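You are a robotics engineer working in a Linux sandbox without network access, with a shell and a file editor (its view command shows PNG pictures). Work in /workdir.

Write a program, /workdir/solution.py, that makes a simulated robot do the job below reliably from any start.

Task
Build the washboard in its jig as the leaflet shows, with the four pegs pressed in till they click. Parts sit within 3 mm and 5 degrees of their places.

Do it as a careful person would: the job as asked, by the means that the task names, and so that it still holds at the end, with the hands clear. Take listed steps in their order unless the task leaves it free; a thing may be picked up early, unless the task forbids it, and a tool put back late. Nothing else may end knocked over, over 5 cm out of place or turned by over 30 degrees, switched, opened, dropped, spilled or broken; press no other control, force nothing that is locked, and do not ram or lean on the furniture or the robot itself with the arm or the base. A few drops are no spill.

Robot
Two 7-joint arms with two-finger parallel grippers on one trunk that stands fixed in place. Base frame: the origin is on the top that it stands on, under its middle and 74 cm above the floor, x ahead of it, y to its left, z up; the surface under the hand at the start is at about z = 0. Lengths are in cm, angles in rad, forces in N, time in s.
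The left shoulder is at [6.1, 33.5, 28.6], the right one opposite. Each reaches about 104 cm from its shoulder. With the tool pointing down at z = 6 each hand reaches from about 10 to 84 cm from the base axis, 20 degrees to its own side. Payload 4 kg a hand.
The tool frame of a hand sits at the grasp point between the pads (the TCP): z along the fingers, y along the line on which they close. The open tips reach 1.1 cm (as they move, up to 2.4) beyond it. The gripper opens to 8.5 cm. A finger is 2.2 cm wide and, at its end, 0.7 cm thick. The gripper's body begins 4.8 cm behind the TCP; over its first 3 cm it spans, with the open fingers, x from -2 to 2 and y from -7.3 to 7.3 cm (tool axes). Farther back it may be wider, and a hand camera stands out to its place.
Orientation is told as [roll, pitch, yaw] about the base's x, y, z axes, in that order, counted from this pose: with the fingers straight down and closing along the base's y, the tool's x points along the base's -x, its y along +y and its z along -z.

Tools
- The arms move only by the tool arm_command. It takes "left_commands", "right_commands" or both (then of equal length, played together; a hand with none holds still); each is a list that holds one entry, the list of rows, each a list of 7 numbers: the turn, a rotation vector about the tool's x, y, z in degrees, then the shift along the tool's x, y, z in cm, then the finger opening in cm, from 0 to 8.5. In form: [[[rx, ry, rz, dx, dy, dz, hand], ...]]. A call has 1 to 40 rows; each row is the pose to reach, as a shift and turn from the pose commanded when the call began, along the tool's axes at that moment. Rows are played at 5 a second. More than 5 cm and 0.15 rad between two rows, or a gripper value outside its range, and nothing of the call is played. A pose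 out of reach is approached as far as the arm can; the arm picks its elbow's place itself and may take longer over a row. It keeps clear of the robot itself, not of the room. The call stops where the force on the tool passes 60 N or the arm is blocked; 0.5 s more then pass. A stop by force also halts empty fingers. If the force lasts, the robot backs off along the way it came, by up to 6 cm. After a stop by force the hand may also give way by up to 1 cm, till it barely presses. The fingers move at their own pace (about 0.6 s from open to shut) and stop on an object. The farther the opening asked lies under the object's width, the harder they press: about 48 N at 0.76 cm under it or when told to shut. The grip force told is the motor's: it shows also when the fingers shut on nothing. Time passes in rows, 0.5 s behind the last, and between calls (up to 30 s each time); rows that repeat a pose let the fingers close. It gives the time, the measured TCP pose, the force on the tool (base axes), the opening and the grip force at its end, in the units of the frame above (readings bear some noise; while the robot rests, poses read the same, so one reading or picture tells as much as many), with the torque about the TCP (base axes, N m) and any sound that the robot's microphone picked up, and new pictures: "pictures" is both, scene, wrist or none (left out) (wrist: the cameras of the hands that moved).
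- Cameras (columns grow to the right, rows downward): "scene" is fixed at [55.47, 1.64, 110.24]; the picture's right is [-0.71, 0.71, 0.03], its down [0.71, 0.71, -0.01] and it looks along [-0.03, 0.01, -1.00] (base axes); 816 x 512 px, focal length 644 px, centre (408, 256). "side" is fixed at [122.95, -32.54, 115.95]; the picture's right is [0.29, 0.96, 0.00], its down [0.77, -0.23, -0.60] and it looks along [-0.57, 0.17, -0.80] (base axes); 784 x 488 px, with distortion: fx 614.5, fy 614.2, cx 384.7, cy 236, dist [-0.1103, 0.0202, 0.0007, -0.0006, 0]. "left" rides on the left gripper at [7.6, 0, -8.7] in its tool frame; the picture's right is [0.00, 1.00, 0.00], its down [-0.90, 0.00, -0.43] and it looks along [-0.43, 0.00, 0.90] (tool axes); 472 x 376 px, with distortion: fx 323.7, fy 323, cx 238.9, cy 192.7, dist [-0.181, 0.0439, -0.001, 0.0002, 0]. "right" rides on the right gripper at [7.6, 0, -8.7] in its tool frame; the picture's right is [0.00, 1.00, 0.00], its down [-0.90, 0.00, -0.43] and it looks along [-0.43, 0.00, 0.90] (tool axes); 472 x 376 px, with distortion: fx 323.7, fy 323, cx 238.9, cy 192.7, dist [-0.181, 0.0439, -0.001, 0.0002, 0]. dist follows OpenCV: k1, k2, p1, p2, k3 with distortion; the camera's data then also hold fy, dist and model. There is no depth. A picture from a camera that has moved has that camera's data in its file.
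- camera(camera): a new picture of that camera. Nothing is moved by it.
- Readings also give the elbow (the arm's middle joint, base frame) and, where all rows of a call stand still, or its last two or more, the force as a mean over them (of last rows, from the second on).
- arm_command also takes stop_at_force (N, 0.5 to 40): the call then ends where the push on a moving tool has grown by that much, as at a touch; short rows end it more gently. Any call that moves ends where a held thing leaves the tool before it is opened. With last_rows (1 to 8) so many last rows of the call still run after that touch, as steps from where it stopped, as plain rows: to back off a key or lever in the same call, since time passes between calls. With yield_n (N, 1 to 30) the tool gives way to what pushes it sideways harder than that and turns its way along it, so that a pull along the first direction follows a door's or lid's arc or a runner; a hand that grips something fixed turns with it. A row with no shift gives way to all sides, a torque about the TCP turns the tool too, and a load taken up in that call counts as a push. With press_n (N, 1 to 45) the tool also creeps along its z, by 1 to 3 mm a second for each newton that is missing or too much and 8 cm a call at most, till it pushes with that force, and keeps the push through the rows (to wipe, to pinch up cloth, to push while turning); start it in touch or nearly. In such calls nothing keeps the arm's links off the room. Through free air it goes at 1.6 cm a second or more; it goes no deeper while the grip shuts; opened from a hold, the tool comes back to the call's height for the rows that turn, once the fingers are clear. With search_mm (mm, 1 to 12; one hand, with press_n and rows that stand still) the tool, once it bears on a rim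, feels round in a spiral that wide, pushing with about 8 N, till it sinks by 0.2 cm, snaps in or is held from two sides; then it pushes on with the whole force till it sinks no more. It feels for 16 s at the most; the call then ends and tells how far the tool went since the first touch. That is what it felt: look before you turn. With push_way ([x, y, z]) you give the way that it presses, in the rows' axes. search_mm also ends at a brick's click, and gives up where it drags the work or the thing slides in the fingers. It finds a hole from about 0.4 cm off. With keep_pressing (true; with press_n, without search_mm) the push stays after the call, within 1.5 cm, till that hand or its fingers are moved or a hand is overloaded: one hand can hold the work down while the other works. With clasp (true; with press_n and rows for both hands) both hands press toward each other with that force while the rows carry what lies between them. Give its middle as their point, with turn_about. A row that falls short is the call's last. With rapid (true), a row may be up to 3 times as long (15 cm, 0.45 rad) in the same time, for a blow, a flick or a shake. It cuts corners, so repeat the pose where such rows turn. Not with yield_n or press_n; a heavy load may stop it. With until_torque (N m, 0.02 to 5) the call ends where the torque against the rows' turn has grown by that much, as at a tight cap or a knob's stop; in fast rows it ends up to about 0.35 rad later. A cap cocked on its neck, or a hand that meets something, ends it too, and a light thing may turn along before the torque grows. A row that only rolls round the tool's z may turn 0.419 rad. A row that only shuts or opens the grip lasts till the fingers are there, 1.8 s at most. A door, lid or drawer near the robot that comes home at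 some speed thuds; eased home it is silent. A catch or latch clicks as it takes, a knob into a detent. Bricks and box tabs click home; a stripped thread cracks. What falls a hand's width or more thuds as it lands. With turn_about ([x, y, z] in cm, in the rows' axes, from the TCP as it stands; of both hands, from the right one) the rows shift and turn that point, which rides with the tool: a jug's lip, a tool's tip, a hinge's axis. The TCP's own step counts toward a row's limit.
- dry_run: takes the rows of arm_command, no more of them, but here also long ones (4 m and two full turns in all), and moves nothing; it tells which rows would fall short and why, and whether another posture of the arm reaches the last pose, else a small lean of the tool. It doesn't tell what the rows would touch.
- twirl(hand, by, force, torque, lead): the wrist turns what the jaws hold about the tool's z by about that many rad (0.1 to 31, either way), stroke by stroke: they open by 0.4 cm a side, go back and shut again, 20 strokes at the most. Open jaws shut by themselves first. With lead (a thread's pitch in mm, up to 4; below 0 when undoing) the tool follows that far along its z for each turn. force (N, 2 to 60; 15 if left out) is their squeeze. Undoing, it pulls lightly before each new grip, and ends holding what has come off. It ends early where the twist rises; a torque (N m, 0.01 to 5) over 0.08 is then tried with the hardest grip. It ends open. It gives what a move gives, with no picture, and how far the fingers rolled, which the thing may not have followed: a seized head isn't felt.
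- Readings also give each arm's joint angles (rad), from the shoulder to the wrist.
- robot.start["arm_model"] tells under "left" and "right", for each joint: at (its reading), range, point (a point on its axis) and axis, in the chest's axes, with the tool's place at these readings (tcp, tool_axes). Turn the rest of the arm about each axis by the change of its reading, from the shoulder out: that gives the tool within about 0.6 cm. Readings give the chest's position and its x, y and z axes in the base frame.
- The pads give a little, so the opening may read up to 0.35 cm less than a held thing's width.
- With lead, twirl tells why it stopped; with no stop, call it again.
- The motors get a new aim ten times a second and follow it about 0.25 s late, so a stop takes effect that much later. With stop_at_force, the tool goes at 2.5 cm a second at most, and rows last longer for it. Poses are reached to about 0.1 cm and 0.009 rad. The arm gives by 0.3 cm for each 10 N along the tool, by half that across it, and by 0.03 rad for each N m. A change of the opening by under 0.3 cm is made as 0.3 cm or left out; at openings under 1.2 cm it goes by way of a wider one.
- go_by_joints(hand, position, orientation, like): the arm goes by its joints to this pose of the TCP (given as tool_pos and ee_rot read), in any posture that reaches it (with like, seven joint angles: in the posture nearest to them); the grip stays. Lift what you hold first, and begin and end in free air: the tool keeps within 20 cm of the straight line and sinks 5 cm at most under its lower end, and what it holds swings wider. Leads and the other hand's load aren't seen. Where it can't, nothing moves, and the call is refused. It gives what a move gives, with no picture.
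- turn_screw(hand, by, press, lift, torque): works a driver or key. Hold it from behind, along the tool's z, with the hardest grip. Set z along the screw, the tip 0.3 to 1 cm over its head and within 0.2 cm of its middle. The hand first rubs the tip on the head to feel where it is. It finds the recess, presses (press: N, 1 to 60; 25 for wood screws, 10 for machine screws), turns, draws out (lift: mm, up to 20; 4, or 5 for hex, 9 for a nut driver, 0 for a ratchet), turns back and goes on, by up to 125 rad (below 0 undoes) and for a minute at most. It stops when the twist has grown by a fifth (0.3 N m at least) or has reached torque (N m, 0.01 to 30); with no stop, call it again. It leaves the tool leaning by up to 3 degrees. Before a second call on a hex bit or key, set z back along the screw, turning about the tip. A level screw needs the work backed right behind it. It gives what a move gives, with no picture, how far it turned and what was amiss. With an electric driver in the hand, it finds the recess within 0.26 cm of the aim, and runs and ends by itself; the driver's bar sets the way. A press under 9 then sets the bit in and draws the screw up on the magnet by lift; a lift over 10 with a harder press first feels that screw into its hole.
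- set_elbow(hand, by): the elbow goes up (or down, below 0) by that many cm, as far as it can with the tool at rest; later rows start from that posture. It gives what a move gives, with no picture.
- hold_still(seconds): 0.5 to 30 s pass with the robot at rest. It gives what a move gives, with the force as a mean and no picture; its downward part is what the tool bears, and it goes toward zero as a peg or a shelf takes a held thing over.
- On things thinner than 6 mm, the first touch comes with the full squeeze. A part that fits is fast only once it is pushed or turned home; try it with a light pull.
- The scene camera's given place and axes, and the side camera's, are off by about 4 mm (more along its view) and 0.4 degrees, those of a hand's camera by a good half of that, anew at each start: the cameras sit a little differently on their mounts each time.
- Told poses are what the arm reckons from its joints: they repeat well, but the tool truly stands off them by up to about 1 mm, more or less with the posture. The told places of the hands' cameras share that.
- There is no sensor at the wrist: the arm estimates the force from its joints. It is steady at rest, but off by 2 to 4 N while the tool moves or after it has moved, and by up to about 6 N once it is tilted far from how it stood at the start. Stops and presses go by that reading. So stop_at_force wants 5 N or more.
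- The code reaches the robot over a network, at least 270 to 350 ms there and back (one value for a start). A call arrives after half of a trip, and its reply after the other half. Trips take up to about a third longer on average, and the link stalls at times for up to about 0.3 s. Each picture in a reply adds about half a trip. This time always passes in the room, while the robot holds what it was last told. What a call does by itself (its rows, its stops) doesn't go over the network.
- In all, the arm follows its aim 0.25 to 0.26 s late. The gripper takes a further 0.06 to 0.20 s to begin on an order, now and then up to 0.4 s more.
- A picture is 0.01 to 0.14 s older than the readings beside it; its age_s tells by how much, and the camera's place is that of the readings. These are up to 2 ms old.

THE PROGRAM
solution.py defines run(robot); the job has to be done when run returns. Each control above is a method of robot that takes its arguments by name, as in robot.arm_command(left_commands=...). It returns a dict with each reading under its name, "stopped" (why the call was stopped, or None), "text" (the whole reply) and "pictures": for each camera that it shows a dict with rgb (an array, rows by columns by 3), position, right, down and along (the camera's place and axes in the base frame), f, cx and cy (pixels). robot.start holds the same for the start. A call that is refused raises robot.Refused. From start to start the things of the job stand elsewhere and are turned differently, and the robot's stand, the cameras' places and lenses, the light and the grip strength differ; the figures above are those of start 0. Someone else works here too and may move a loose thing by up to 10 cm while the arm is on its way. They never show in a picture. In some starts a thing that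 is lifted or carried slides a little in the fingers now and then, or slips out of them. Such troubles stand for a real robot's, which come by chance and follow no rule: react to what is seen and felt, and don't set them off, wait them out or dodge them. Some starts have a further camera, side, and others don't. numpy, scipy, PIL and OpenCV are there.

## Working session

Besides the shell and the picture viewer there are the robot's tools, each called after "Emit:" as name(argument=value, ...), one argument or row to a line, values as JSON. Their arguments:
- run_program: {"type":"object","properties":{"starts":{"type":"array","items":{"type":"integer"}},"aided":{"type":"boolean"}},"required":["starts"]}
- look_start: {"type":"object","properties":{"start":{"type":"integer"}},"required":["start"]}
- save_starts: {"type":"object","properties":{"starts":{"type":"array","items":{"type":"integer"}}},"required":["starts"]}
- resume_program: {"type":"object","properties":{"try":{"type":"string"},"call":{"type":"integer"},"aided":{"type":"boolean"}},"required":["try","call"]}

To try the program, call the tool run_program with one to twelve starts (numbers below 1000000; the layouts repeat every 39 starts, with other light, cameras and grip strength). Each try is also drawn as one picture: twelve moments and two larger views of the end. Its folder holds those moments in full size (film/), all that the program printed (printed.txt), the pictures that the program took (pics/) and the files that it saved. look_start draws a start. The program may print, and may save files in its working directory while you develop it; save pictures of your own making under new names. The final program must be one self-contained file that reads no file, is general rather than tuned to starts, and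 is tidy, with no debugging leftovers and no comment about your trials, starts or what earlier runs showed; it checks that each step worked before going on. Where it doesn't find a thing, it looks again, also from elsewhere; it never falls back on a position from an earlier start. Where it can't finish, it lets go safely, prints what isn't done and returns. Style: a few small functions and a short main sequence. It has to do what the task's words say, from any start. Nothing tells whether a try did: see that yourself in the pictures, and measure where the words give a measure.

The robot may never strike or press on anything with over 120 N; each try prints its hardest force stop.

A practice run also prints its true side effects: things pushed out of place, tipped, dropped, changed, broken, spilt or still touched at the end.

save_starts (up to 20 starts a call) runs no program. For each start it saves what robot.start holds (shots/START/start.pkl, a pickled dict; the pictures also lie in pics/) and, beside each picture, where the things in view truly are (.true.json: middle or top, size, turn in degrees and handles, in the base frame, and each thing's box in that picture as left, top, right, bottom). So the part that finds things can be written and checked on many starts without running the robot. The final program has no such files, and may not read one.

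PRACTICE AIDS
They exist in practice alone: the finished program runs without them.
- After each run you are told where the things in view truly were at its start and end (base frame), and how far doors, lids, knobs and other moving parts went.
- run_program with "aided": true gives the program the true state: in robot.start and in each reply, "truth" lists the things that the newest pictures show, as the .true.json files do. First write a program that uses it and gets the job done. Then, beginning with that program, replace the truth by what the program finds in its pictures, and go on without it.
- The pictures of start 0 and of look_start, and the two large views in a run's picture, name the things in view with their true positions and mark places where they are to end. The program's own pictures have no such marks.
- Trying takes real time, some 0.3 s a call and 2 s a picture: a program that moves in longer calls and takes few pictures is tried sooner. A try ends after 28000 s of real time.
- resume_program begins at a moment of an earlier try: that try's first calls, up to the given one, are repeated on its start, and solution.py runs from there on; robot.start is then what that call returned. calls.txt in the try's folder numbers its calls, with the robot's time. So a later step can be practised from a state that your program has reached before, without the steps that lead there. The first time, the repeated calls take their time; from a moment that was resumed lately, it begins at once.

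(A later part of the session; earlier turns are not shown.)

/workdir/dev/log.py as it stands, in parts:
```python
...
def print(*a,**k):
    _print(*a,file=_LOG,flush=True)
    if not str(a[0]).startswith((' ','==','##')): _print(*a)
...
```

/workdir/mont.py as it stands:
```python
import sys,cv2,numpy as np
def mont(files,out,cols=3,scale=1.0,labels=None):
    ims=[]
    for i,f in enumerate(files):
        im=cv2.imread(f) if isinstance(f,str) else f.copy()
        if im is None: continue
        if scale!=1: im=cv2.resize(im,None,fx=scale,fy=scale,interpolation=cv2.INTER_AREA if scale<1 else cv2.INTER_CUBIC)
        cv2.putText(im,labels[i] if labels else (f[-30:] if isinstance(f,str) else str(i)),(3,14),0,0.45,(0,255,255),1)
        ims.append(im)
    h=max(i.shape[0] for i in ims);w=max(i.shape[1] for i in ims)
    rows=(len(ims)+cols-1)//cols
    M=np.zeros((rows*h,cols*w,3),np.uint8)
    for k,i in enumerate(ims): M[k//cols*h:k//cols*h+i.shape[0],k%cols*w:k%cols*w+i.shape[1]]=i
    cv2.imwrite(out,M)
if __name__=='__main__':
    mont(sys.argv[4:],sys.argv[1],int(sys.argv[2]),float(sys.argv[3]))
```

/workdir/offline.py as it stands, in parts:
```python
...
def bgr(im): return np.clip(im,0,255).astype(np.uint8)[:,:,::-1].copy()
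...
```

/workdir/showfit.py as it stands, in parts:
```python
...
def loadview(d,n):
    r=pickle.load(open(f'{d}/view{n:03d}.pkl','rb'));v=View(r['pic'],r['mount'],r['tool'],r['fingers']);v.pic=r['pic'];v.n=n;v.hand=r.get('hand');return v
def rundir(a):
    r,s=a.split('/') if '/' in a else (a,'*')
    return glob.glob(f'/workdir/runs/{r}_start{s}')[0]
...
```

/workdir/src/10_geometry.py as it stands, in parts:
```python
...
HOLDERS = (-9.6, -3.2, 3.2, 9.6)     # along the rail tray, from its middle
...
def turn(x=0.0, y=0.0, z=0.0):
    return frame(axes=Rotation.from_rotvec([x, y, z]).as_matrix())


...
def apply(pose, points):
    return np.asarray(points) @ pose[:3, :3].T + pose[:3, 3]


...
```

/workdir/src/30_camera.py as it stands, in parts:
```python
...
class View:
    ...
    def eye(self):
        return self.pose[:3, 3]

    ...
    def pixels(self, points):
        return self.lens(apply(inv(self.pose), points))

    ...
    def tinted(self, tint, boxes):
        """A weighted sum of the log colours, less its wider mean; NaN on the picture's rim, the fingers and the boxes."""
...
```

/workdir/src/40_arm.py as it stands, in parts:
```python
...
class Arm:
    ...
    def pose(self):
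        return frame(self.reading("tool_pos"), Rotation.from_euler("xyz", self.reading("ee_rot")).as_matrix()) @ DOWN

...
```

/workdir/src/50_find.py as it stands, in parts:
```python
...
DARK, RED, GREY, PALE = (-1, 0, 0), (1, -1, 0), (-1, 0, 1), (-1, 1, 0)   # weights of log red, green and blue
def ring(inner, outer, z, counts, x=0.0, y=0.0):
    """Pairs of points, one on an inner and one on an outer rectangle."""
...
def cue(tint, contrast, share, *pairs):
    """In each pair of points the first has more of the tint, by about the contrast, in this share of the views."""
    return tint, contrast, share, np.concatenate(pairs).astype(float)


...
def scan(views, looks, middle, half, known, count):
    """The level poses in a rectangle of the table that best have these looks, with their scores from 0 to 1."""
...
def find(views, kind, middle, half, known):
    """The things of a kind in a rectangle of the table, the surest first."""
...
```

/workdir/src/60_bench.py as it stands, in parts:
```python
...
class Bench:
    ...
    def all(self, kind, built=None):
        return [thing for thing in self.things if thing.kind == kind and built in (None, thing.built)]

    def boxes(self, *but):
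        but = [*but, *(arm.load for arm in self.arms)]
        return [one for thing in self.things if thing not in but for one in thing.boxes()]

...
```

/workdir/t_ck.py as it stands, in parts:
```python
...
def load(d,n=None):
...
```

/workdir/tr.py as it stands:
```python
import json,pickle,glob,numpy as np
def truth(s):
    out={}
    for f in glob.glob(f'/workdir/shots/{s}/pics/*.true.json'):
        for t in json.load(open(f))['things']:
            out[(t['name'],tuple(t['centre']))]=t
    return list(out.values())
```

View /workdir/runs/025_start17/film.png

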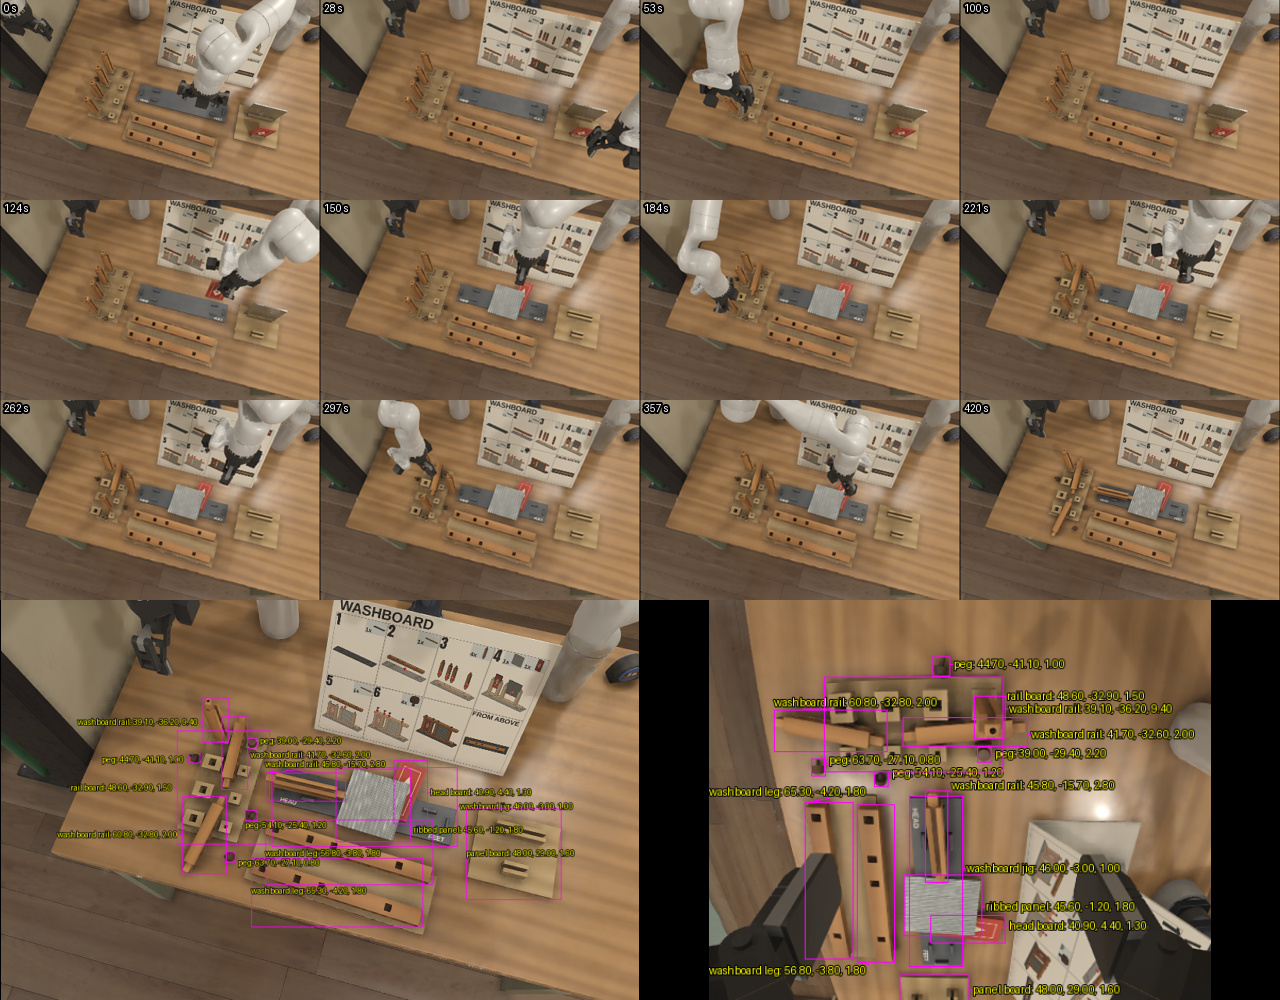

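```bash
cd /workdir; for s in 11 13 17; do echo == $s; grep -n "ERR look" -B7 runs/025_start$s/log.txt | cut -c1-330; done
```

```text
== 11
119-  t354 l n41 [41.95 36.08 39.93 | lean -0.2 -0.1 yaw -90.1] err[0.08 -0.05 0.07|-0.1 -0.2 0.2] F[1.1, -1.7, -1.5] T[0.23, 0.15, 0.23] gap 8.52/0 q3=-0.5 q7=-1.6  
120-  t359 r n22 [50.10 -21.21 7.94 | lean 0.2 0.3 yaw 105.0] err[-0.03 0.07 0.02|-0.2 -0.2 -0.0] F[-1.0, 0.4, 0.4] T[0.09, -0.16, 0.04] gap 8.52/0 q3=-0.6 q7=-2.0  
121-  t364 r n16 [50.10 -21.56 7.97 | lean -0.1 0.1 yaw -165.0] err[-0.03 0.03 -0.01|-0.1 -0.1 0.0] F[-0.8, 1.5, -0.1] T[-0.17, 0.02, -0.09] gap 8.52/0 q3=-1.0 q7=-0.7  
122-  t369 r n16 [50.38 -21.55 7.94 | lean 0.2 -0.2 yaw -75.1] err[0.04 -0.03 0.02|-0.3 0.1 0.1] F[-1.4, -0.2, 1.5] T[0.05, -0.1, -0.12] gap 8.52/0 q3=-1.3 q7=0.7  
123-  t377 r n32 [56.97 -43.81 7.73 | lean 0.2 0.1 yaw 75.3] err[0.00 -0.09 -0.07|-0.2 -0.1 -0.3] F[-1.2, 0.8, -0.7] T[-0.09, -0.07, -0.02] gap 8.52/0 q3=-0.5 q7=-2.0  
124-  t382 r n16 [56.73 -43.96 7.66 | lean -0.3 -0.1 yaw 164.9] err[0.03 -0.07 0.00|-0.3 0.2 0.1] F[-2.0, 1.9, -0.1] T[-0.23, -0.11, -0.05] gap 8.52/0 q3=-0.9 q7=-0.7  
125-  t386 r n16 [57.34 -43.86 9.06 | lean -1.4 -1.2 yaw -145.2] err[0.46 0.32 -1.40|-1.8 -0.5 40.2] F[-1.1, 1.2, -0.4] T[-0.21, -0.07, -0.05] gap 8.52/0 q3=-1.0 q7=0.1  the right upper arm leant on something, up to 67 N | hardest press of base, trunk or arm so far: 66 N | stopped in row 10 (right hand): the arm was blocked (upp
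126:ERR look the right arm was stopped on its way: stopped in row 10 (right hand): the arm was blocked (upper arm on something outside); the commanded pose is now the measured one
== 13
112-  t320 r n19 [60.22 -32.10 19.30 | lean -0.1 -0.0 yaw 104.8] err[0.05 -0.04 -0.10|-0.0 0.1 0.2] F[-1.2, -0.2, 1.2] T[0.02, -0.04, 0.17] gap 8.48/0 q3=-0.3 q7=-1.5  
113-  t324 r n12 [63.71 -28.60 19.18 | lean -0.1 -0.1 yaw 165.0] err[0.06 0.00 0.02|-0.1 0.1 -0.0] F[-0.7, -4.1, 1.0] T[0.67, -0.02, 0.03] gap 8.48/0 q3=-0.6 q7=-0.6  
114-  t328 r n12 [62.40 -23.87 19.24 | lean 0.2 0.0 yaw -135.0] err[-0.03 0.04 -0.04|0.2 0.1 -0.0] F[0.0, -0.6, 0.2] T[0.07, -0.07, -0.03] gap 8.48/0 q3=-0.8 q7=0.3  
115-  t332 r n12 [58.24 -25.35 18.73 | lean -0.1 -0.3 yaw 165.0] err[-0.02 -0.03 -0.03|0.0 0.3 -0.0] F[1.0, -1.7, 2.8] T[0.22, 0.24, 0.19] gap 8.48/0 q3=-0.6 q7=-0.7  
116-  t336 r n14 [55.96 -19.84 18.68 | lean 0.1 0.1 yaw -120.0] err[-0.01 -0.01 0.02|0.1 0.0 0.0] F[0.6, -3.7, 1.0] T[0.49, 0.11, 0.03] gap 8.48/0 q3=-0.9 q7=0.3  
117-  t340 r n12 [51.02 -19.86 18.69 | lean -0.1 -0.1 yaw -59.7] err[-0.01 -0.04 0.01|-0.1 -0.1 -0.3] F[2.4, -0.1, 1.0] T[0.18, 0.47, 0.1] gap 8.48/0 q3=-1.2 q7=1.2  
118-  t343 r n10 [47.12 -24.59 11.84 | lean 0.0 -3.6 yaw -59.9] err[-0.03 1.24 -4.18|-3.1 -1.8 -0.1] F[1.3, -1.1, 5.9] T[0.04, 0.15, 0.07] gap 8.48/0 q3=-1.1 q7=1.1  stopped in row 10 (right hand): the force on the tool passed its limit at 74 N (the readings are from after the stop); the commanded pose is now the measured one
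119:ERR look the right arm was stopped on its way: stopped in row 10 (right hand): the force on the tool passed its limit at 74 N (the readings are from after the stop); the commanded pose is now the measured one
== 17
128-  t375 r n16 [60.46 -32.19 8.48 | lean 0.1 -0.1 yaw -90.0] err[-0.01 -0.02 -0.03|-0.1 0.1 0.0] F[0.7, 0.5, 0.1] T[-0.14, 0.21, -0.08] gap 8.46/0 q3=-1.1 q7=0.9  
129-  t383 r n28 [54.13 -25.12 7.80 | lean 0.0 0.0 yaw 90.1] err[-0.00 -0.01 0.05|0.0 0.0 -0.1] F[1.0, 1.4, -0.5] T[-0.32, 0.09, -0.23] gap 8.46/0 q3=-0.5 q7=-2.1  
130-  t387 r n18 [53.79 -25.48 7.87 | lean -0.1 -0.0 yaw -165.0] err[-0.04 0.02 -0.02|-0.1 -0.0 0.0] F[-0.3, 0.9, 0.2] T[-0.14, 0.05, -0.17] gap 8.46/0 q3=-0.9 q7=-0.6  
131-  t392 r n16 [54.15 -25.67 7.85 | lean 0.2 -0.2 yaw -75.0] err[0.01 -0.00 0.00|-0.2 0.1 0.0] F[0.2, 0.8, -1.0] T[0.01, -0.03, 0.01] gap 8.46/0 q3=-1.2 q7=0.8  
132-  t400 r n32 [44.74 -40.80 7.67 | lean 0.3 0.0 yaw 90.1] err[-0.02 -0.02 -0.02|-0.0 -0.3 -0.1] F[0.7, 2.1, 0.9] T[-0.38, 0.06, -0.07] gap 8.46/0 q3=-0.5 q7=-1.8  
133-  t405 r n18 [44.42 -41.08 7.63 | lean -0.2 0.0 yaw 179.9] err[-0.00 -0.00 0.02|-0.2 -0.0 0.1] F[-0.7, 0.1, -0.7] T[0.0, -0.06, -0.16] gap 8.46/0 q3=-0.9 q7=-0.6  
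134-  t411 r n27 [44.70 -41.81 23.45 | lean -1.9 -0.8 yaw -97.2] err[-0.43 0.02 -15.80|-0.9 -1.8 7.2] F[0.2, -0.3, 0.3] T[0.16, 0.2, -0.27] gap 8.46/0 q3=-1.5 q7=0.9  the right upper arm leant on something, up to 72 N | hardest press of base, trunk or arm so far: 71 N | stopped in row 21 (right hand): the arm was blocked (upper 
135:ERR look the right arm was stopped on its way: stopped in row 21 (right hand): the arm was blocked (upper arm on something outside); the commanded pose is now the measured one
```

```bash
cd /workdir; ls runs/025_start17 | head -30; ls runs/025_start17/film; tail -4 runs/025_start17/calls.txt | cut -c1-400; python3 - <<'E'
import pickle,numpy as np
s=pickle.load(open('shots/17/start.pkl','rb'))
np.set_printoptions(precision=2,suppress=True)
m=s['arm_model']['right']
for k,v in m.items(): print(k,np.array(v))
E
```

```text
calls.txt
ck115.pkl
film
film.png
fits.pkl
info.pkl
log.txt
pics
printed.txt
solution.py
view001.pkl
view002.pkl
view003.pkl
view004.pkl
view005.pkl
view006.pkl
view007.pkl
view008.pkl
view009.pkl
view010.pkl
view011.pkl
view012.pkl
view013.pkl
view014.pkl
view015.pkl
view016.pkl
view017.pkl
view018.pkl
view019.pkl
view020.pkl
00_0s.png
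01_28s.png
02_53s.png
03_100s.png
04_124s.png
05_150s.png
06_184s.png
07_221s.png
08_262s.png
09_297s.png
10_357s.png
11_420s.png
157 405.5 s camera
158 411.4 s arm_command
159 417.0 s arm_command
160 419.6 s arm_command
at [ 0.04  0.42  0.8   1.35 -0.3   1.5  -2.4 ]
range [[-3.05  3.05]
 [-2.2   2.2 ]
 [-3.05  3.05]
 [ 0.03  2.53]
 [-3.05  3.05]
 [-2.04  2.04]
 [-3.05  3.05]]
point [[  6.   -33.   -12.83]
 [  6.02 -33.54   0.  ]
 [ 14.58 -33.82  19.23]
 [ 23.51 -33.02  38.27]
 [ 39.27 -46.57  36.58]
 [ 47.08 -53.68  35.82]
 [ 47.12 -53.69  19.07]]
axis [[ 0.    0.    1.  ]
 [-0.04  1.    0.  ]
 [-0.41 -0.02 -0.91]
 [ 0.63  0.72 -0.29]
 [-0.74  0.67  0.07]
 [ 0.67  0.74  0.  ]
 [-0.    0.    1.  ]]
slides [False False False False False False False]
tcp [ 47.15 -53.7    4.87]
tool_axes [[-1.  0. -0.]
 [ 0.  1. -0.]
 [ 0. -0. -1.]]
```

View /workdir/runs/025_start17/film/11_420s.png

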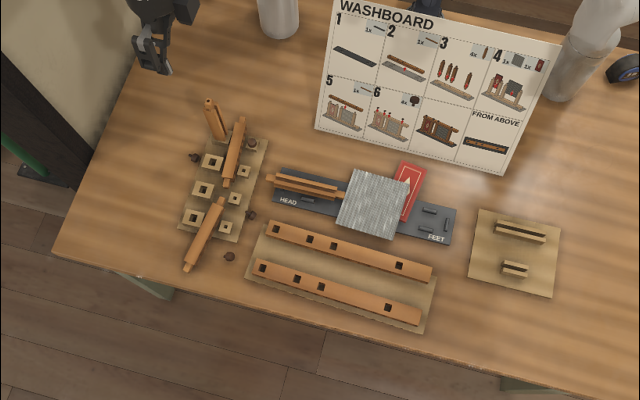

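View /workdir/start0/pics/000_side.png

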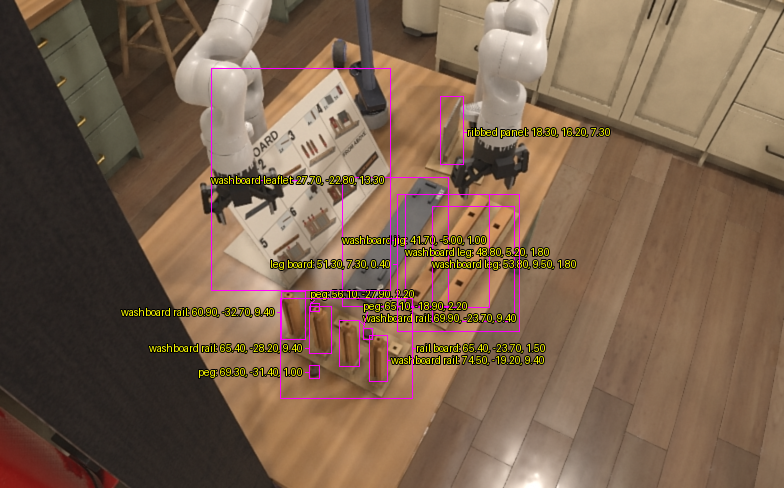

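```bash
cd /workdir
cat offline.py; sed -n 1,40p showfit.py; cat t_peg.py; python3 - <<'E'
import pickle
i=pickle.load(open('/workdir/runs/025_start17/info.pkl','rb'))
print(i['survey'],[(t['name'],v) for t,v in i['close']])
for t in i['truth']: print(t)
E
```

```text
"""dev helpers: the program's code in a namespace + fake robot from saved starts"""
import sys,pickle,numpy as np,cv2,glob,os,time
exec(''.join(open(f).read() for f in sorted(glob.glob('/workdir/src/[0-9]*.py'))))
from tr import truth
from mont import mont
np.set_printoptions(precision=2,suppress=True,linewidth=200)
class Fake:
    Refused=Exception
    def __init__(s,n): s.start=pickle.load(open(f'/workdir/shots/{n%39}/start.pkl','rb'))
NAMES={'washboard jig':'jig','washboard leg':'leg','washboard rail':'rail','washboard leaflet':'leaflet','rail board':'rail tray','leg board':'leg tray'}
def true_poses(s):
    out=[]
    for t in truth(s%39):
        k=NAMES.get(t['name'],t['name']);c=list(t['centre'])
        if k in('jig','leaflet','rail tray','leg tray','panel board','pen pot'): c[2]=0
        out.append((k,level(*c,np.radians(t['yaw'])),t))
    return out
def bgr(im): return np.clip(im,0,255).astype(np.uint8)[:,:,::-1].copy()
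def survey_views(d,tag='survey',mounts=None):
    V=[]
    for r in pickle.load(open(d+'/survey.pkl','rb')):
        if tag in (None,r['tag']):
            v=View(r['pic'],mounts[r['hand']] if mounts else np.eye(4),r['tool'],placed(r['tool'],finger_boxes(r['gap'])));v.hand=r['hand'];v.pic=r['pic'];V.append(v)
    return V
def calib(views,things,others=[],verbose=False):
    x=np.zeros(6+3*len(things))
    def poses(x): return [t.pose@level(*x[6+3*k:8+3*k],0,x[8+3*k]) for k,t in enumerate(things)]
    for reaches in ((6,4),(3,2),(2,2)):
        P=poses(x)
        for v in views: v.pose=v.told@twist(x[:6])
        items=[(v,k,sighting(v,t,P[k],[b for o in things+others if o is not t for b in o.boxes()])) for v in views for k,t in enumerate(things)]
        items=[i for i in items if len(i[2][1])>10]
        def pf(x):
            M=twist(x[:6]);P=poses(x)
            return [inv(v.told@M)@P[k] for v,k,_ in items]
        x,sup=align([i[2] for i in items],pf,[.25]*3+[.005]*3+[.3,.3,.03]*len(things),x,reaches)
    return x,sup
import sys,pickle,numpy as np,cv2,glob,os
from offline import *
def loadview(d,n):
    r=pickle.load(open(f'{d}/view{n:03d}.pkl','rb'));v=View(r['pic'],r['mount'],r['tool'],r['fingers']);v.pic=r['pic'];v.n=n;v.hand=r.get('hand');return v
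def rundir(a):
    r,s=a.split('/') if '/' in a else (a,'*')
    return glob.glob(f'/workdir/runs/{r}_start{s}')[0]
def draw(v,items,z=2,im=None,crop=None):
    if im is None: im=cv2.resize(bgr(v.pic['rgb']),None,fx=z,fy=z,interpolation=cv2.INTER_CUBIC)
    P=[]
    for th,pose,boxes in items:
        _,e=sighting(v,th,pose,boxes)
        if not len(e): continue
        uv,n,w=nearest_edges(v,e,inv(v.pose)@pose,2);p=v.pixels(apply(pose,e[:,0]));P.append(p)
        for a,b,c in zip(p,uv,w):
            cv2.circle(im,tuple(((a+.5)*z*16-8).astype(int)),20,(0,255,0) if np.linalg.norm(a-b)<.8 and c>.2 else (255,0,255),-1,cv2.LINE_AA,4)
    if crop and P:
        P=np.concatenate(P);c=((P.min(0)+P.max(0))/2*z).astype(int);h=crop//2
        c=np.clip(c,h,np.array(im.shape[1::-1])-h);im=im[c[1]-h:c[1]+h,c[0]-h:c[0]+h]
    return im
if __name__=='__main__':
    # showfit.py zoom crop RUN/START:fit[+fit][@viewindex] ...
    z=float(sys.argv[1]);crop=int(sys.argv[2]);ims=[];L=[]
    for a in sys.argv[3:]:
        r,f=a.split(':');d=rundir(r);F=pickle.load(open(d+'/fits.pkl','rb'));f,_,vi=f.partition('@')
        fs=[F[int(k)-1] for k in f.split('+')]
        for n in ([fs[0]['views'][int(vi)]] if vi else fs[0]['views'][:3]):
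            ims.append(draw(loadview(d,n),[(Thing(f['kind'],f['pose']),f['pose'],f['boxes']) for f in fs],z,crop=crop));L.append(a+' v%d'%n)
    mont(ims,'/workdir/v/a.png',min(len(ims),max(1,1560//ims[0].shape[1])),1,L)
from showfit import *
ims=[];L=[]
for r,ns,c in (('022/5',(176,177,178),(53.33,-30,1.8)),('022/5',(179,180,181),(62.67,-15.33,.9)),('022/17',(141,142,143),(53.67,-25,.9)),('022/17',(147,148,149),(45,-39.67,1.8)),('022/17',(153,154,155),(59.67,-31,2.8)),('022/5',(182,183,184),(69.33,-15,2.8))):
    V=[loadview(rundir(r),n) for n in ns];t0=time.time()
    pose,sup=peg_at(V,np.array(c),[]);print(r,'%.2f'%sup,pose[:3,3],pose[:3,2],'%.1fs'%(time.time()-t0))
    for v in V: ims.append(draw(v,[(Thing('peg',pose),pose,[])],3,crop=256));L.append(r+' %d'%v.n)
mont(ims,'v/a.png',6,1,L)
[29, 30, 31, 32, 33, 34, 35, 36, 37, 38] [('washboard rail', [39, 40, 41]), ('head board', [42, 43, 44]), ('ribbed panel', [45, 46, 47]), ('peg', [48, 49, 50]), ('peg', [51, 52, 53])]
{'name': 'washboard jig', 'centre': [46.0, -3.0, 1.0], 'size': [38.0, 8.0, 2.0], 'yaw': 90.0, 'tilt': 0, 'foot_top_z': [0.0, 2.0]}
{'name': 'washboard leg', 'centre': [65.3, -4.2, 1.8], 'size': [34.0, 3.2, 2.0], 'yaw': 87.0, 'tilt': 0, 'foot_top_z': [0.8, 2.8]}
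{'name': 'washboard leg', 'centre': [56.8, -3.8, 1.8], 'size': [34.0, 3.2, 2.0], 'yaw': 88.0, 'tilt': 0, 'foot_top_z': [0.8, 2.8]}
{'name': 'washboard rail', 'centre': [56.4, -31.2, 9.2], 'size': [2.4, 2.4, 16.8], 'yaw': 85.0, 'tilt': 0, 'foot_top_z': [0.8, 17.6]}
{'name': 'washboard rail', 'centre': [42.4, -32.5, 2.0], 'size': [2.4, 2.4, 16.8], 'yaw': 94.0, 'tilt': 90, 'foot_top_z': [0.8, 3.2]}
{'name': 'washboard rail', 'centre': [46.2, -24.5, 8.4], 'size': [2.4, 2.4, 16.8], 'yaw': 92.0, 'tilt': 0, 'foot_top_z': [0.0, 16.8]}
{'name': 'washboard rail', 'centre': [39.9, -36.2, 9.4], 'size': [2.4, 2.4, 16.8], 'yaw': 90.0, 'tilt': 0, 'foot_top_z': [1.0, 17.8]}
{'name': 'head board', 'centre': [40.9, 4.4, 1.3], 'size': [5.9, 0.6, 12.9], 'yaw': 80.0, 'tilt': 90, 'foot_top_z': [1.0, 1.6]}
{'name': 'ribbed panel', 'centre': [45.6, -1.2, 1.8], 'size': [12.2, 0.6, 12.9], 'yaw': 86.0, 'tilt': 90, 'foot_top_z': [1.0, 2.5]}
{'name': 'peg', 'centre': [60.5, -31.9, 1.8], 'size': [1.9, 1.9, 2.4], 'yaw': -167.0, 'tilt': 90, 'foot_top_z': [0.5, 3.0]}
{'name': 'peg', 'centre': [54.1, -25.4, 1.2], 'size': [1.9, 1.9, 2.4], 'yaw': 101.0, 'tilt': 117, 'foot_top_z': [-0.3, 2.7]}
{'name': 'peg', 'centre': [44.7, -41.1, 1.0], 'size': [1.9, 1.9, 2.4], 'yaw': 76.0, 'tilt': 90, 'foot_top_z': [0.0, 1.9]}
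{'name': 'peg', 'centre': [39.8, -29.2, 2.2], 'size': [1.9, 1.9, 2.4], 'yaw': 101.0, 'tilt': 2, 'foot_top_z': [1.0, 3.4]}
{'name': 'rail board', 'centre': [49.5, -33.0, 1.5], 'size': [13.0, 24.0, 2.9], 'yaw': 90.0, 'tilt': 0, 'foot_top_z': [0.0, 2.9]}
{'name': 'panel board', 'centre': [48.0, 29.0, 1.6], 'size': [17.0, 15.0, 3.2], 'yaw': 90.0, 'tilt': 0, 'foot_top_z': [0.0, 3.2]}
{'name': 'leg board', 'centre': [62.0, -4.0, 0.4], 'size': [37.0, 12.0, 0.8], 'yaw': 87.0, 'tilt': 0, 'foot_top_z': [0.0, 0.8]}
{'name': 'washboard leaflet', 'centre': [22.0, 3.4, 13.3], 'size': [42.0, 19.3, 26.5], 'yaw': 89.0, 'tilt': 0, 'foot_top_z': [0.0, 26.5]}
```

```bash
cd /workdir; cat > t_pegviews.py <<'E'
from showfit import *
ims=[];L=[]
for s in (0,5,11,13,17,22):
    d=rundir('025/%d'%s);I=pickle.load(open(d+'/info.pkl','rb'))
    for t,ns in I['close']:
        if t['name']!='peg': continue
        print(s,t['centre'],t['yaw'],t['tilt'],ns)
        for n in ns:
            v=loadview(d,n);c=v.pixels(np.array([t['centre']]))[0].astype(int)
            im=cv2.copyMakeBorder(bgr(v.pic['rgb']),60,60,60,60,0)[c[1]:c[1]+120,c[0]:c[0]+120]
            ims.append(cv2.resize(im,None,fx=1.4,fy=1.4,interpolation=cv2.INTER_CUBIC));L.append('%d:%d t%d'%(s,n,t['tilt']))
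mont(ims,'v/a.png',9,1,L)
E
python3 t_pegviews.py
```

```text
0 [70.1, -19.0, 1.8] -65.0 90 [54, 55, 56]
0 [65.1, -18.9, 2.2] 135.0 0 [57, 58, 59]
0 [69.3, -31.4, 1.0] 0.0 90 [60, 61, 62]
0 [56.1, -27.9, 2.2] -175.0 0 [63, 64, 65]
5 [69.6, -14.4, 2.2] 135.0 0 [48, 49, 50]
5 [62.6, -14.7, 1.2] 165.0 180 [51, 52, 53]
5 [53.1, -30.7, 1.0] -67.0 90 [54, 55, 56]
5 [56.1, -27.9, 2.2] 135.0 0 [57, 58, 59]
11 [50.3, -21.4, 1.3] -128.0 150 [46, 47, 48]
13 [58.9, -27.3, 1.7] -65.0 90 [40, 41, 42]
13 [53.5, -24.1, 1.2] 106.0 180 [43, 44, 45]
17 [60.5, -31.9, 1.8] -167.0 90 [48, 49, 50]
17 [54.1, -25.4, 1.2] 101.0 117 [51, 52, 53]
22 [59.1, -29.4, 2.2] 90.0 0 [54, 55, 56]
22 [55.6, -27.4, 1.8] -90.0 90 [57, 58, 59]
22 [54.0, -24.8, 1.2] -128.0 180 [60, 61, 62]
22 [39.9, -29.4, 2.2] 90.0 0 [63, 64, 65]
```

View /workdir/v/a.png

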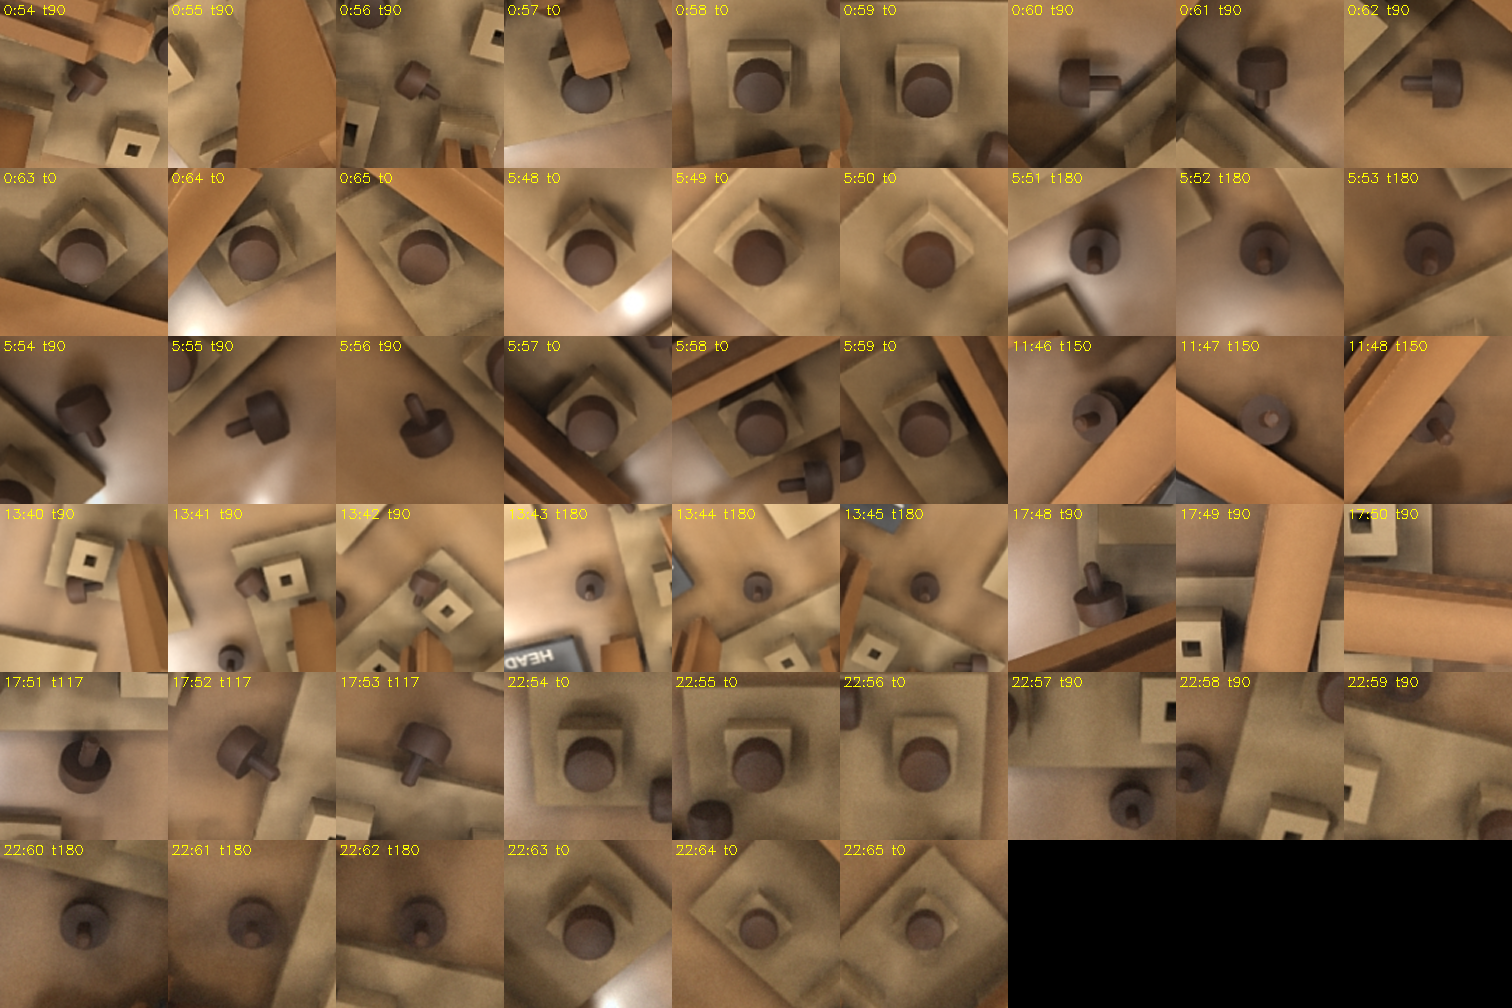

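```bash
cd /workdir; cat > t_pegcol.py <<'E'
from showfit import *
A=[];B=[]
for s in (0,5,11,13,17,22):
    d=rundir('025/%d'%s);I=pickle.load(open(d+'/info.pkl','rb'))
    for t,ns in I['close']:
        if t['name']!='peg': continue
        for n in ns:
            if (s,n) in((0,55),(17,49),(17,50),(22,57),(22,58),(22,59),(11,48),(13,40),(13,41),(13,42)): continue
            v=loadview(d,n);c=v.pixels(np.array([t['centre']]))[0];k=323/norm(v.eye-t['centre'])
            L=np.dstack([v.tinted(e,[]) for e in np.eye(3)]);yy,xx=np.indices(L.shape[:2]);r=np.hypot(xx-c[0],yy-c[1])/k
            a=L[r<.45];b=L[(r>1.7)&(r<4)];b=b[np.isfinite(b).all(1)]
            A.append(np.median(a,0));B.append(b[::23])
    print(s,np.array(A[-3:]).mean(0))
A=np.array(A);B=np.concatenate(B);dark=B[B[:,1]<-.35]
print(A.mean(0),A.std(0),B.mean(0),B.std(0),dark.mean(0),len(dark)/len(B))
for w in [(-1,0,0),(0,-1,0),(0,-2,1),(0,-1.5,1),(.5,-2.5,1),(1,-3,1),(1,-3,1.5),(1,-2.5,1),(.5,-2,1)]:
    a=A@w;b=B@w;print(w,'peg %.2f min %.2f'%(a.mean(),a.min()),'bg pct',np.percentile(b,[50,90,97,99]),'above half',(b>a.mean()/2).mean().round(3))
E
python3 t_pegcol.py
```

```text
0 [-0.25 -0.25 -0.1 ]
5 [-0.13 -0.14 -0.02]
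11 [-0.34 -0.33 -0.2 ]
13 [-0.58 -0.58 -0.44]
17 [-0.54 -0.54 -0.4 ]
22 [-0.3  -0.33 -0.2 ]
[-0.43 -0.44 -0.31] [0.18 0.18 0.2 ] [0.05 0.05 0.05] [0.22 0.23 0.25] [-0.52 -0.54 -0.53] 0.06341503536765915
(-1, 0, 0) peg 0.43 min 0.07 bg pct [-0.08  0.24  0.48  0.69] above half 0.111
(0, -1, 0) peg 0.44 min 0.08 bg pct [-0.09  0.25  0.49  0.72] above half 0.113
(0, -2, 1) peg 0.58 min 0.18 bg pct [-0.1   0.25  0.51  0.74] above half 0.081
(0, -1.5, 1) peg 0.36 min 0.14 bg pct [-0.05  0.12  0.27  0.4 ] above half 0.062
(0.5, -2.5, 1) peg 0.58 min 0.19 bg pct [-0.1   0.25  0.51  0.75] above half 0.082
(1, -3, 1) peg 0.59 min 0.20 bg pct [-0.11  0.26  0.52  0.76] above half 0.085
(1, -3, 1.5) peg 0.43 min 0.21 bg pct [-0.05  0.13  0.29  0.44] above half 0.051
(1, -2.5, 1) peg 0.37 min 0.16 bg pct [-0.06  0.13  0.28  0.41] above half 0.066
(0.5, -2, 1) peg 0.36 min 0.15 bg pct [-0.05  0.13  0.27  0.4 ] above half 0.063
```

```bash
cd /workdir; cat > t_pegtint.py <<'E'
from showfit import *
ims=[];L=[]
for r,k in (('022/5',None),('022/17',None),('025/22',1),('025/13',1),('025/0',1)):
    d=rundir(r)
    if k: ns=pickle.load(open(d+'/info.pkl','rb'))['survey']
    else: ns=list(range(163,173)) if r=='022/5' else list(range(131,141))
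    v=loadview(d,ns[6]);print(r,v.hand,v.eye)
    ims.append(bgr(v.pic['rgb']));L.append(r)
    for w,c in (((0,-1.5,1),.36),((1,-3,1.5),.43),((0,-1,0),.6)):
        t=np.nan_to_num(v.tinted(w,[]))/c;ims.append(cv2.cvtColor(np.clip(80+t*120,0,255).astype(np.uint8),cv2.COLOR_GRAY2BGR));L.append(str(w))
mont(ims[:16],'v/a.png',4,.8,L[:16])
E
grep -n "find_pegs" -A16 runs/022_start5/log.txt | grep -i "fit#" | head -2 | cut -c1-200;grep -n "find_pegs" -A16 runs/022_start17/log.txt | grep -i "fit#" | head -2 | cut -c1-200;  python3 t_pegtint.py
```

```text
448-    fit#97 rail tray  views [174, 175, 176, 177, 178, 179, 180, 181, 182, 183] sup 0.73 -> [49.46 -33.01 -0.01 | -0.0 0.0 90.0] delta [-0.01 0.06 -0.00 | -0.0 0.0 -0.0]
449-    fit#98 leg tray  views [174, 175, 176, 177, 178, 179, 180, 181, 182, 183] sup 0.78 -> [62.02 -4.01 -0.02 | -0.0 0.0 87.2] delta [-0.01 0.00 -0.00 | 0.0 0.0 -0.0]
022/5 right [ 63.63 -21.08  17.76]
022/17 right [ 59.18 -29.32  18.04]
025/22 right [ 68.94 -28.27  47.09]
025/13 right [ 69.01 -28.13  46.89]
025/0 right [ 69.19 -28.1   47.15]
```

View /workdir/v/a.png

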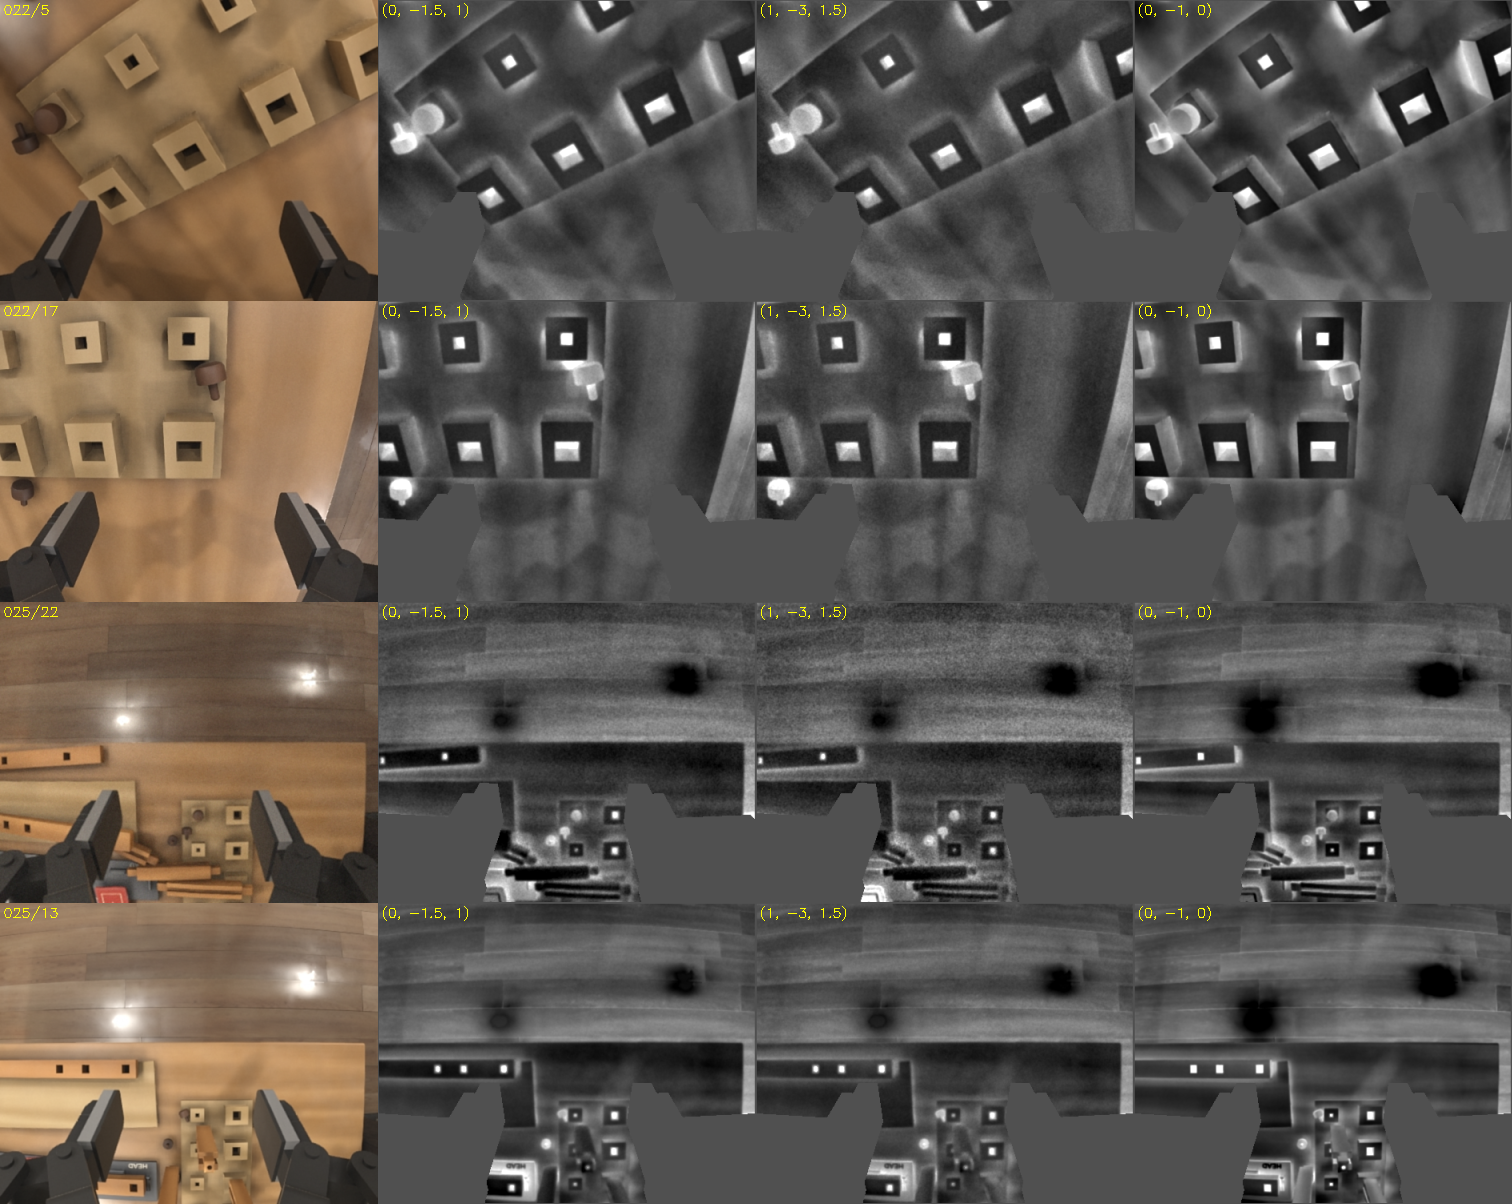

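```bash
cd /workdir; for s in 0 5 6 11 17; do echo -n "$s: "; grep -A40 "#### find_pegs" runs/022_start$s/log.txt | grep -o "views \[[^]]*\]" | head -2 | tr '\n' ' '; ls runs/022_start$s/ck*.pkl | tail -2 | tr '\n' ' '; echo; done; cat t_ck.py; cat tr.py; cat dev/mockhooks.py
```

```text
0: views [189, 190, 191] views [192, 193, 194] runs/022_start0/ck614.pkl runs/022_start0/ck700.pkl 
5: views [164, 165, 166] views [167, 168, 169] runs/022_start5/ck280.pkl runs/022_start5/ck447.pkl 
6: views [172, 173, 174] views [175, 176, 177] runs/022_start6/ck314.pkl runs/022_start6/ck447.pkl 
11: views [302, 303, 304] runs/022_start11/ck708.pkl runs/022_start11/ck977.pkl 
17: views [135, 136, 137] views [138, 139, 140] runs/022_start17/ck327.pkl runs/022_start17/ck444.pkl 
from offline import *
def load(d,n=None):
    f=sorted(glob.glob(d+'/ck*.pkl'))[-1] if n is None else d+'/ck%03d.pkl'%n
    st=pickle.load(open(f,'rb'));b=Bench.__new__(Bench);b.things=[];b.arms=[];vars(b).update(st.get('bench',{}))
    for k,dd in st['things']:
        t=Thing(k,dd['pose']);vars(t).update(dd);b.things.append(t)
    for dd in st['arms']:
        a=Arm.__new__(Arm);vars(a).update(dd);a.load=None if dd['load'] is None else b.things[dd['load']];b.arms.append(a)
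    return b
import json,pickle,glob,numpy as np
def truth(s):
    out={}
    for f in glob.glob(f'/workdir/shots/{s}/pics/*.true.json'):
        for t in json.load(open(f))['things']:
            out[(t['name'],tuple(t['centre']))]=t
    return list(out.values())
_P=[p for k,p in T if k=='peg'];_B=[]
G['dark_spots']=lambda views,known:[g.apply(p,[0,0,.6]) for p in _P]
_bi=G['Bench'].__init__
def _binit(self,robot): _bi(self,robot);_B.append(self)
G['Bench'].__init__=_binit
def _peg_at(views,head,boxes):
    P=[t.pose for t in _B[0].all('peg')]+_P
    return G['upright_frame'](min(P,key=lambda p:round(np.linalg.norm(g.apply(p,[0,0,.6])-head),1))),.9
G['peg_at']=_peg_at
```

```bash
cd /workdir; cat > t_spots.py <<'E'
from showfit import *
from t_ck import load
from multiprocessing import Pool
cases=[('022/0',536,range(179,189)),('022/5',447,range(154,164)),('022/6',447,range(162,172)),('022/17',444,range(125,135)),('022/11',977,range(292,302))]+[('025/%d'%s,None,None) for s in (0,5,11,13,17,22)]
PLUM=(0.3,-1.3,1)
def job(c):
    r,ck,ns=c;d=rundir(r);s=int(r.split('/')[1]);b=load(d,ck)
    if ns is None:
        I=pickle.load(open(d+'/info.pkl','rb'));ns=I['survey'];T=[t for t in I['truth'] if t['name']=='peg'];b.rack=I['rack']
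    else: T=[t for t in truth(s) if t['name']=='peg']
    V=[loadview(d,n) for n in ns];assert min(v.eye[2] for v in V)>38,[v.eye for v in V]
    t0=time.time();tray=find(V,'rail tray',b.rack[:2],(12,12),b.boxes())
    if not tray: return r+' no tray'
    tray=tray[0]
    if apply(inv(tray.pose),b.rack)[0]>0: tray.pose=tray.pose@turn(z=np.pi)
    sockets=apply(tray.pose,[(-3.2,y,2.9) for y in HOLDERS])
    spots=[]
    for z in (0.8,1.7,2.9):
        pairs=ring((.5,.5),(1.5,1.5),z,(3,3))
        spots+=scan(V,(z,1,cue(DARK,.35,.6,pairs),cue(PLUM,.1,.6,pairs)),tray.pose[:2,3],(24,24),b.boxes(),12)
    out=[];seen=[]
    for p,sc in sorted(spots,key=lambda s:-s[1]):
        p=p[:3,3]
        if all(norm((p-q)[:2])>1.5 for q in seen):
            seen.append(p);e=min(norm((p-t['centre'])[:2]) for t in T)
            out.append('%.2f%s'%(sc,'P(%.1f z%.1f)'%(e,p[2]) if e<1.4 else 's' if norm((sockets-p)[:,:2],axis=1).min()<1.3 else '(%.0f,%.0f)'%tuple(p[:2])))
    return r+' %.1fs '%(time.time()-t0)+' '.join(out[:12])
with Pool(2) as P:
    for o in P.imap(job,cases): print(o)
E
python3 t_spots.py
```

```text
022/0 1.1s 0.90P(0.2 z2.9) 0.83P(0.2 z2.9) 0.74P(0.6 z0.8) 0.67(86,-45) 0.53P(0.8 z1.7) 0.50(83,-48) 0.47s 0.47s 0.47s 0.45s 0.44(88,-47) 0.42(89,-16)
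022/5 1.2s 0.88P(0.2 z0.8) 0.88P(0.2 z2.9) 0.85P(0.3 z1.7) 0.84P(0.1 z2.9) 0.72(85,-45) 0.61(88,-44) 0.46s 0.46s 0.46(83,-9) 0.45(88,-47) 0.45s 0.45(82,-48)
022/6 1.0s 0.91P(0.1 z2.9) 0.89P(0.1 z2.9) 0.82P(0.2 z2.9) 0.79P(0.3 z2.9) 0.47(71,-50) 0.46s 0.45s 0.44s 0.43s 0.42(37,-38) 0.36(38,-36) 0.35(73,-56)
022/17 no tray
022/11 1.0s 0.84P(0.1 z2.9) 0.82P(0.1 z0.8) 0.79P(0.4 z0.8) 0.67P(0.1 z1.7) 0.47s 0.46s 0.45s 0.41s 0.41(56,-42) 0.35(71,-50) 0.30(73,-27) 0.29(56,-36)
025/0 0.9s 0.84P(0.2 z2.9) 0.78P(0.2 z2.9) 0.75P(0.6 z0.8) 0.65(88,-44) 0.63(86,-45) 0.51P(0.4 z1.7) 0.50(58,-22) 0.49(68,-27) 0.48(64,-2) 0.47(83,-48) 0.47s 0.46(55,-21)
025/5 1.0s 0.91P(0.2 z0.8) 0.87P(0.1 z2.9) 0.84P(0.3 z1.7) 0.78(51,-0) 0.70(86,-46) 0.69P(0.2 z2.9) 0.57(59,-30) 0.49(66,-31) 0.47(83,-9) 0.46s 0.46s 0.45s
025/11 1.0s 0.87P(0.1 z2.9) 0.80P(0.1 z0.8) 0.75P(0.6 z1.7) 0.75P(0.3 z1.7) 0.50(49,-25) 0.50(47,-28) 0.46s 0.46s 0.46(50,-13) 0.44(56,-22) 0.41(53,-28) 0.40s
025/13 1.0s 0.93P(0.1 z0.8) 0.89P(0.0 z2.9) 0.89P(0.8 z0.8) 0.66P(0.3 z1.7) 0.46s 0.45s 0.33(53,-32) 0.31(58,-30) 0.30(55,-29) 0.30(51,-40) 0.29(50,-37) 0.29(71,-50)
025/17 0.9s 0.89P(0.2 z0.8) 0.85P(0.1 z0.8) 0.63P(0.2 z2.9) 0.59(43,-35) 0.58P(0.1 z1.7) 0.48(56,-19) 0.48s 0.45(57,-12) 0.45s 0.44(58,-33) 0.44(40,-31) 0.43(42,-30)
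025/22 0.9s 0.87P(0.3 z0.8) 0.82P(0.1 z2.9) 0.77P(0.1 z2.9) 0.75P(0.2 z1.7) 0.43s 0.42(40,-12) 0.41(40,-15) 0.40(37,-12) 0.40(35,-14) 0.39(54,-14) 0.39s 0.38(46,-21)
```

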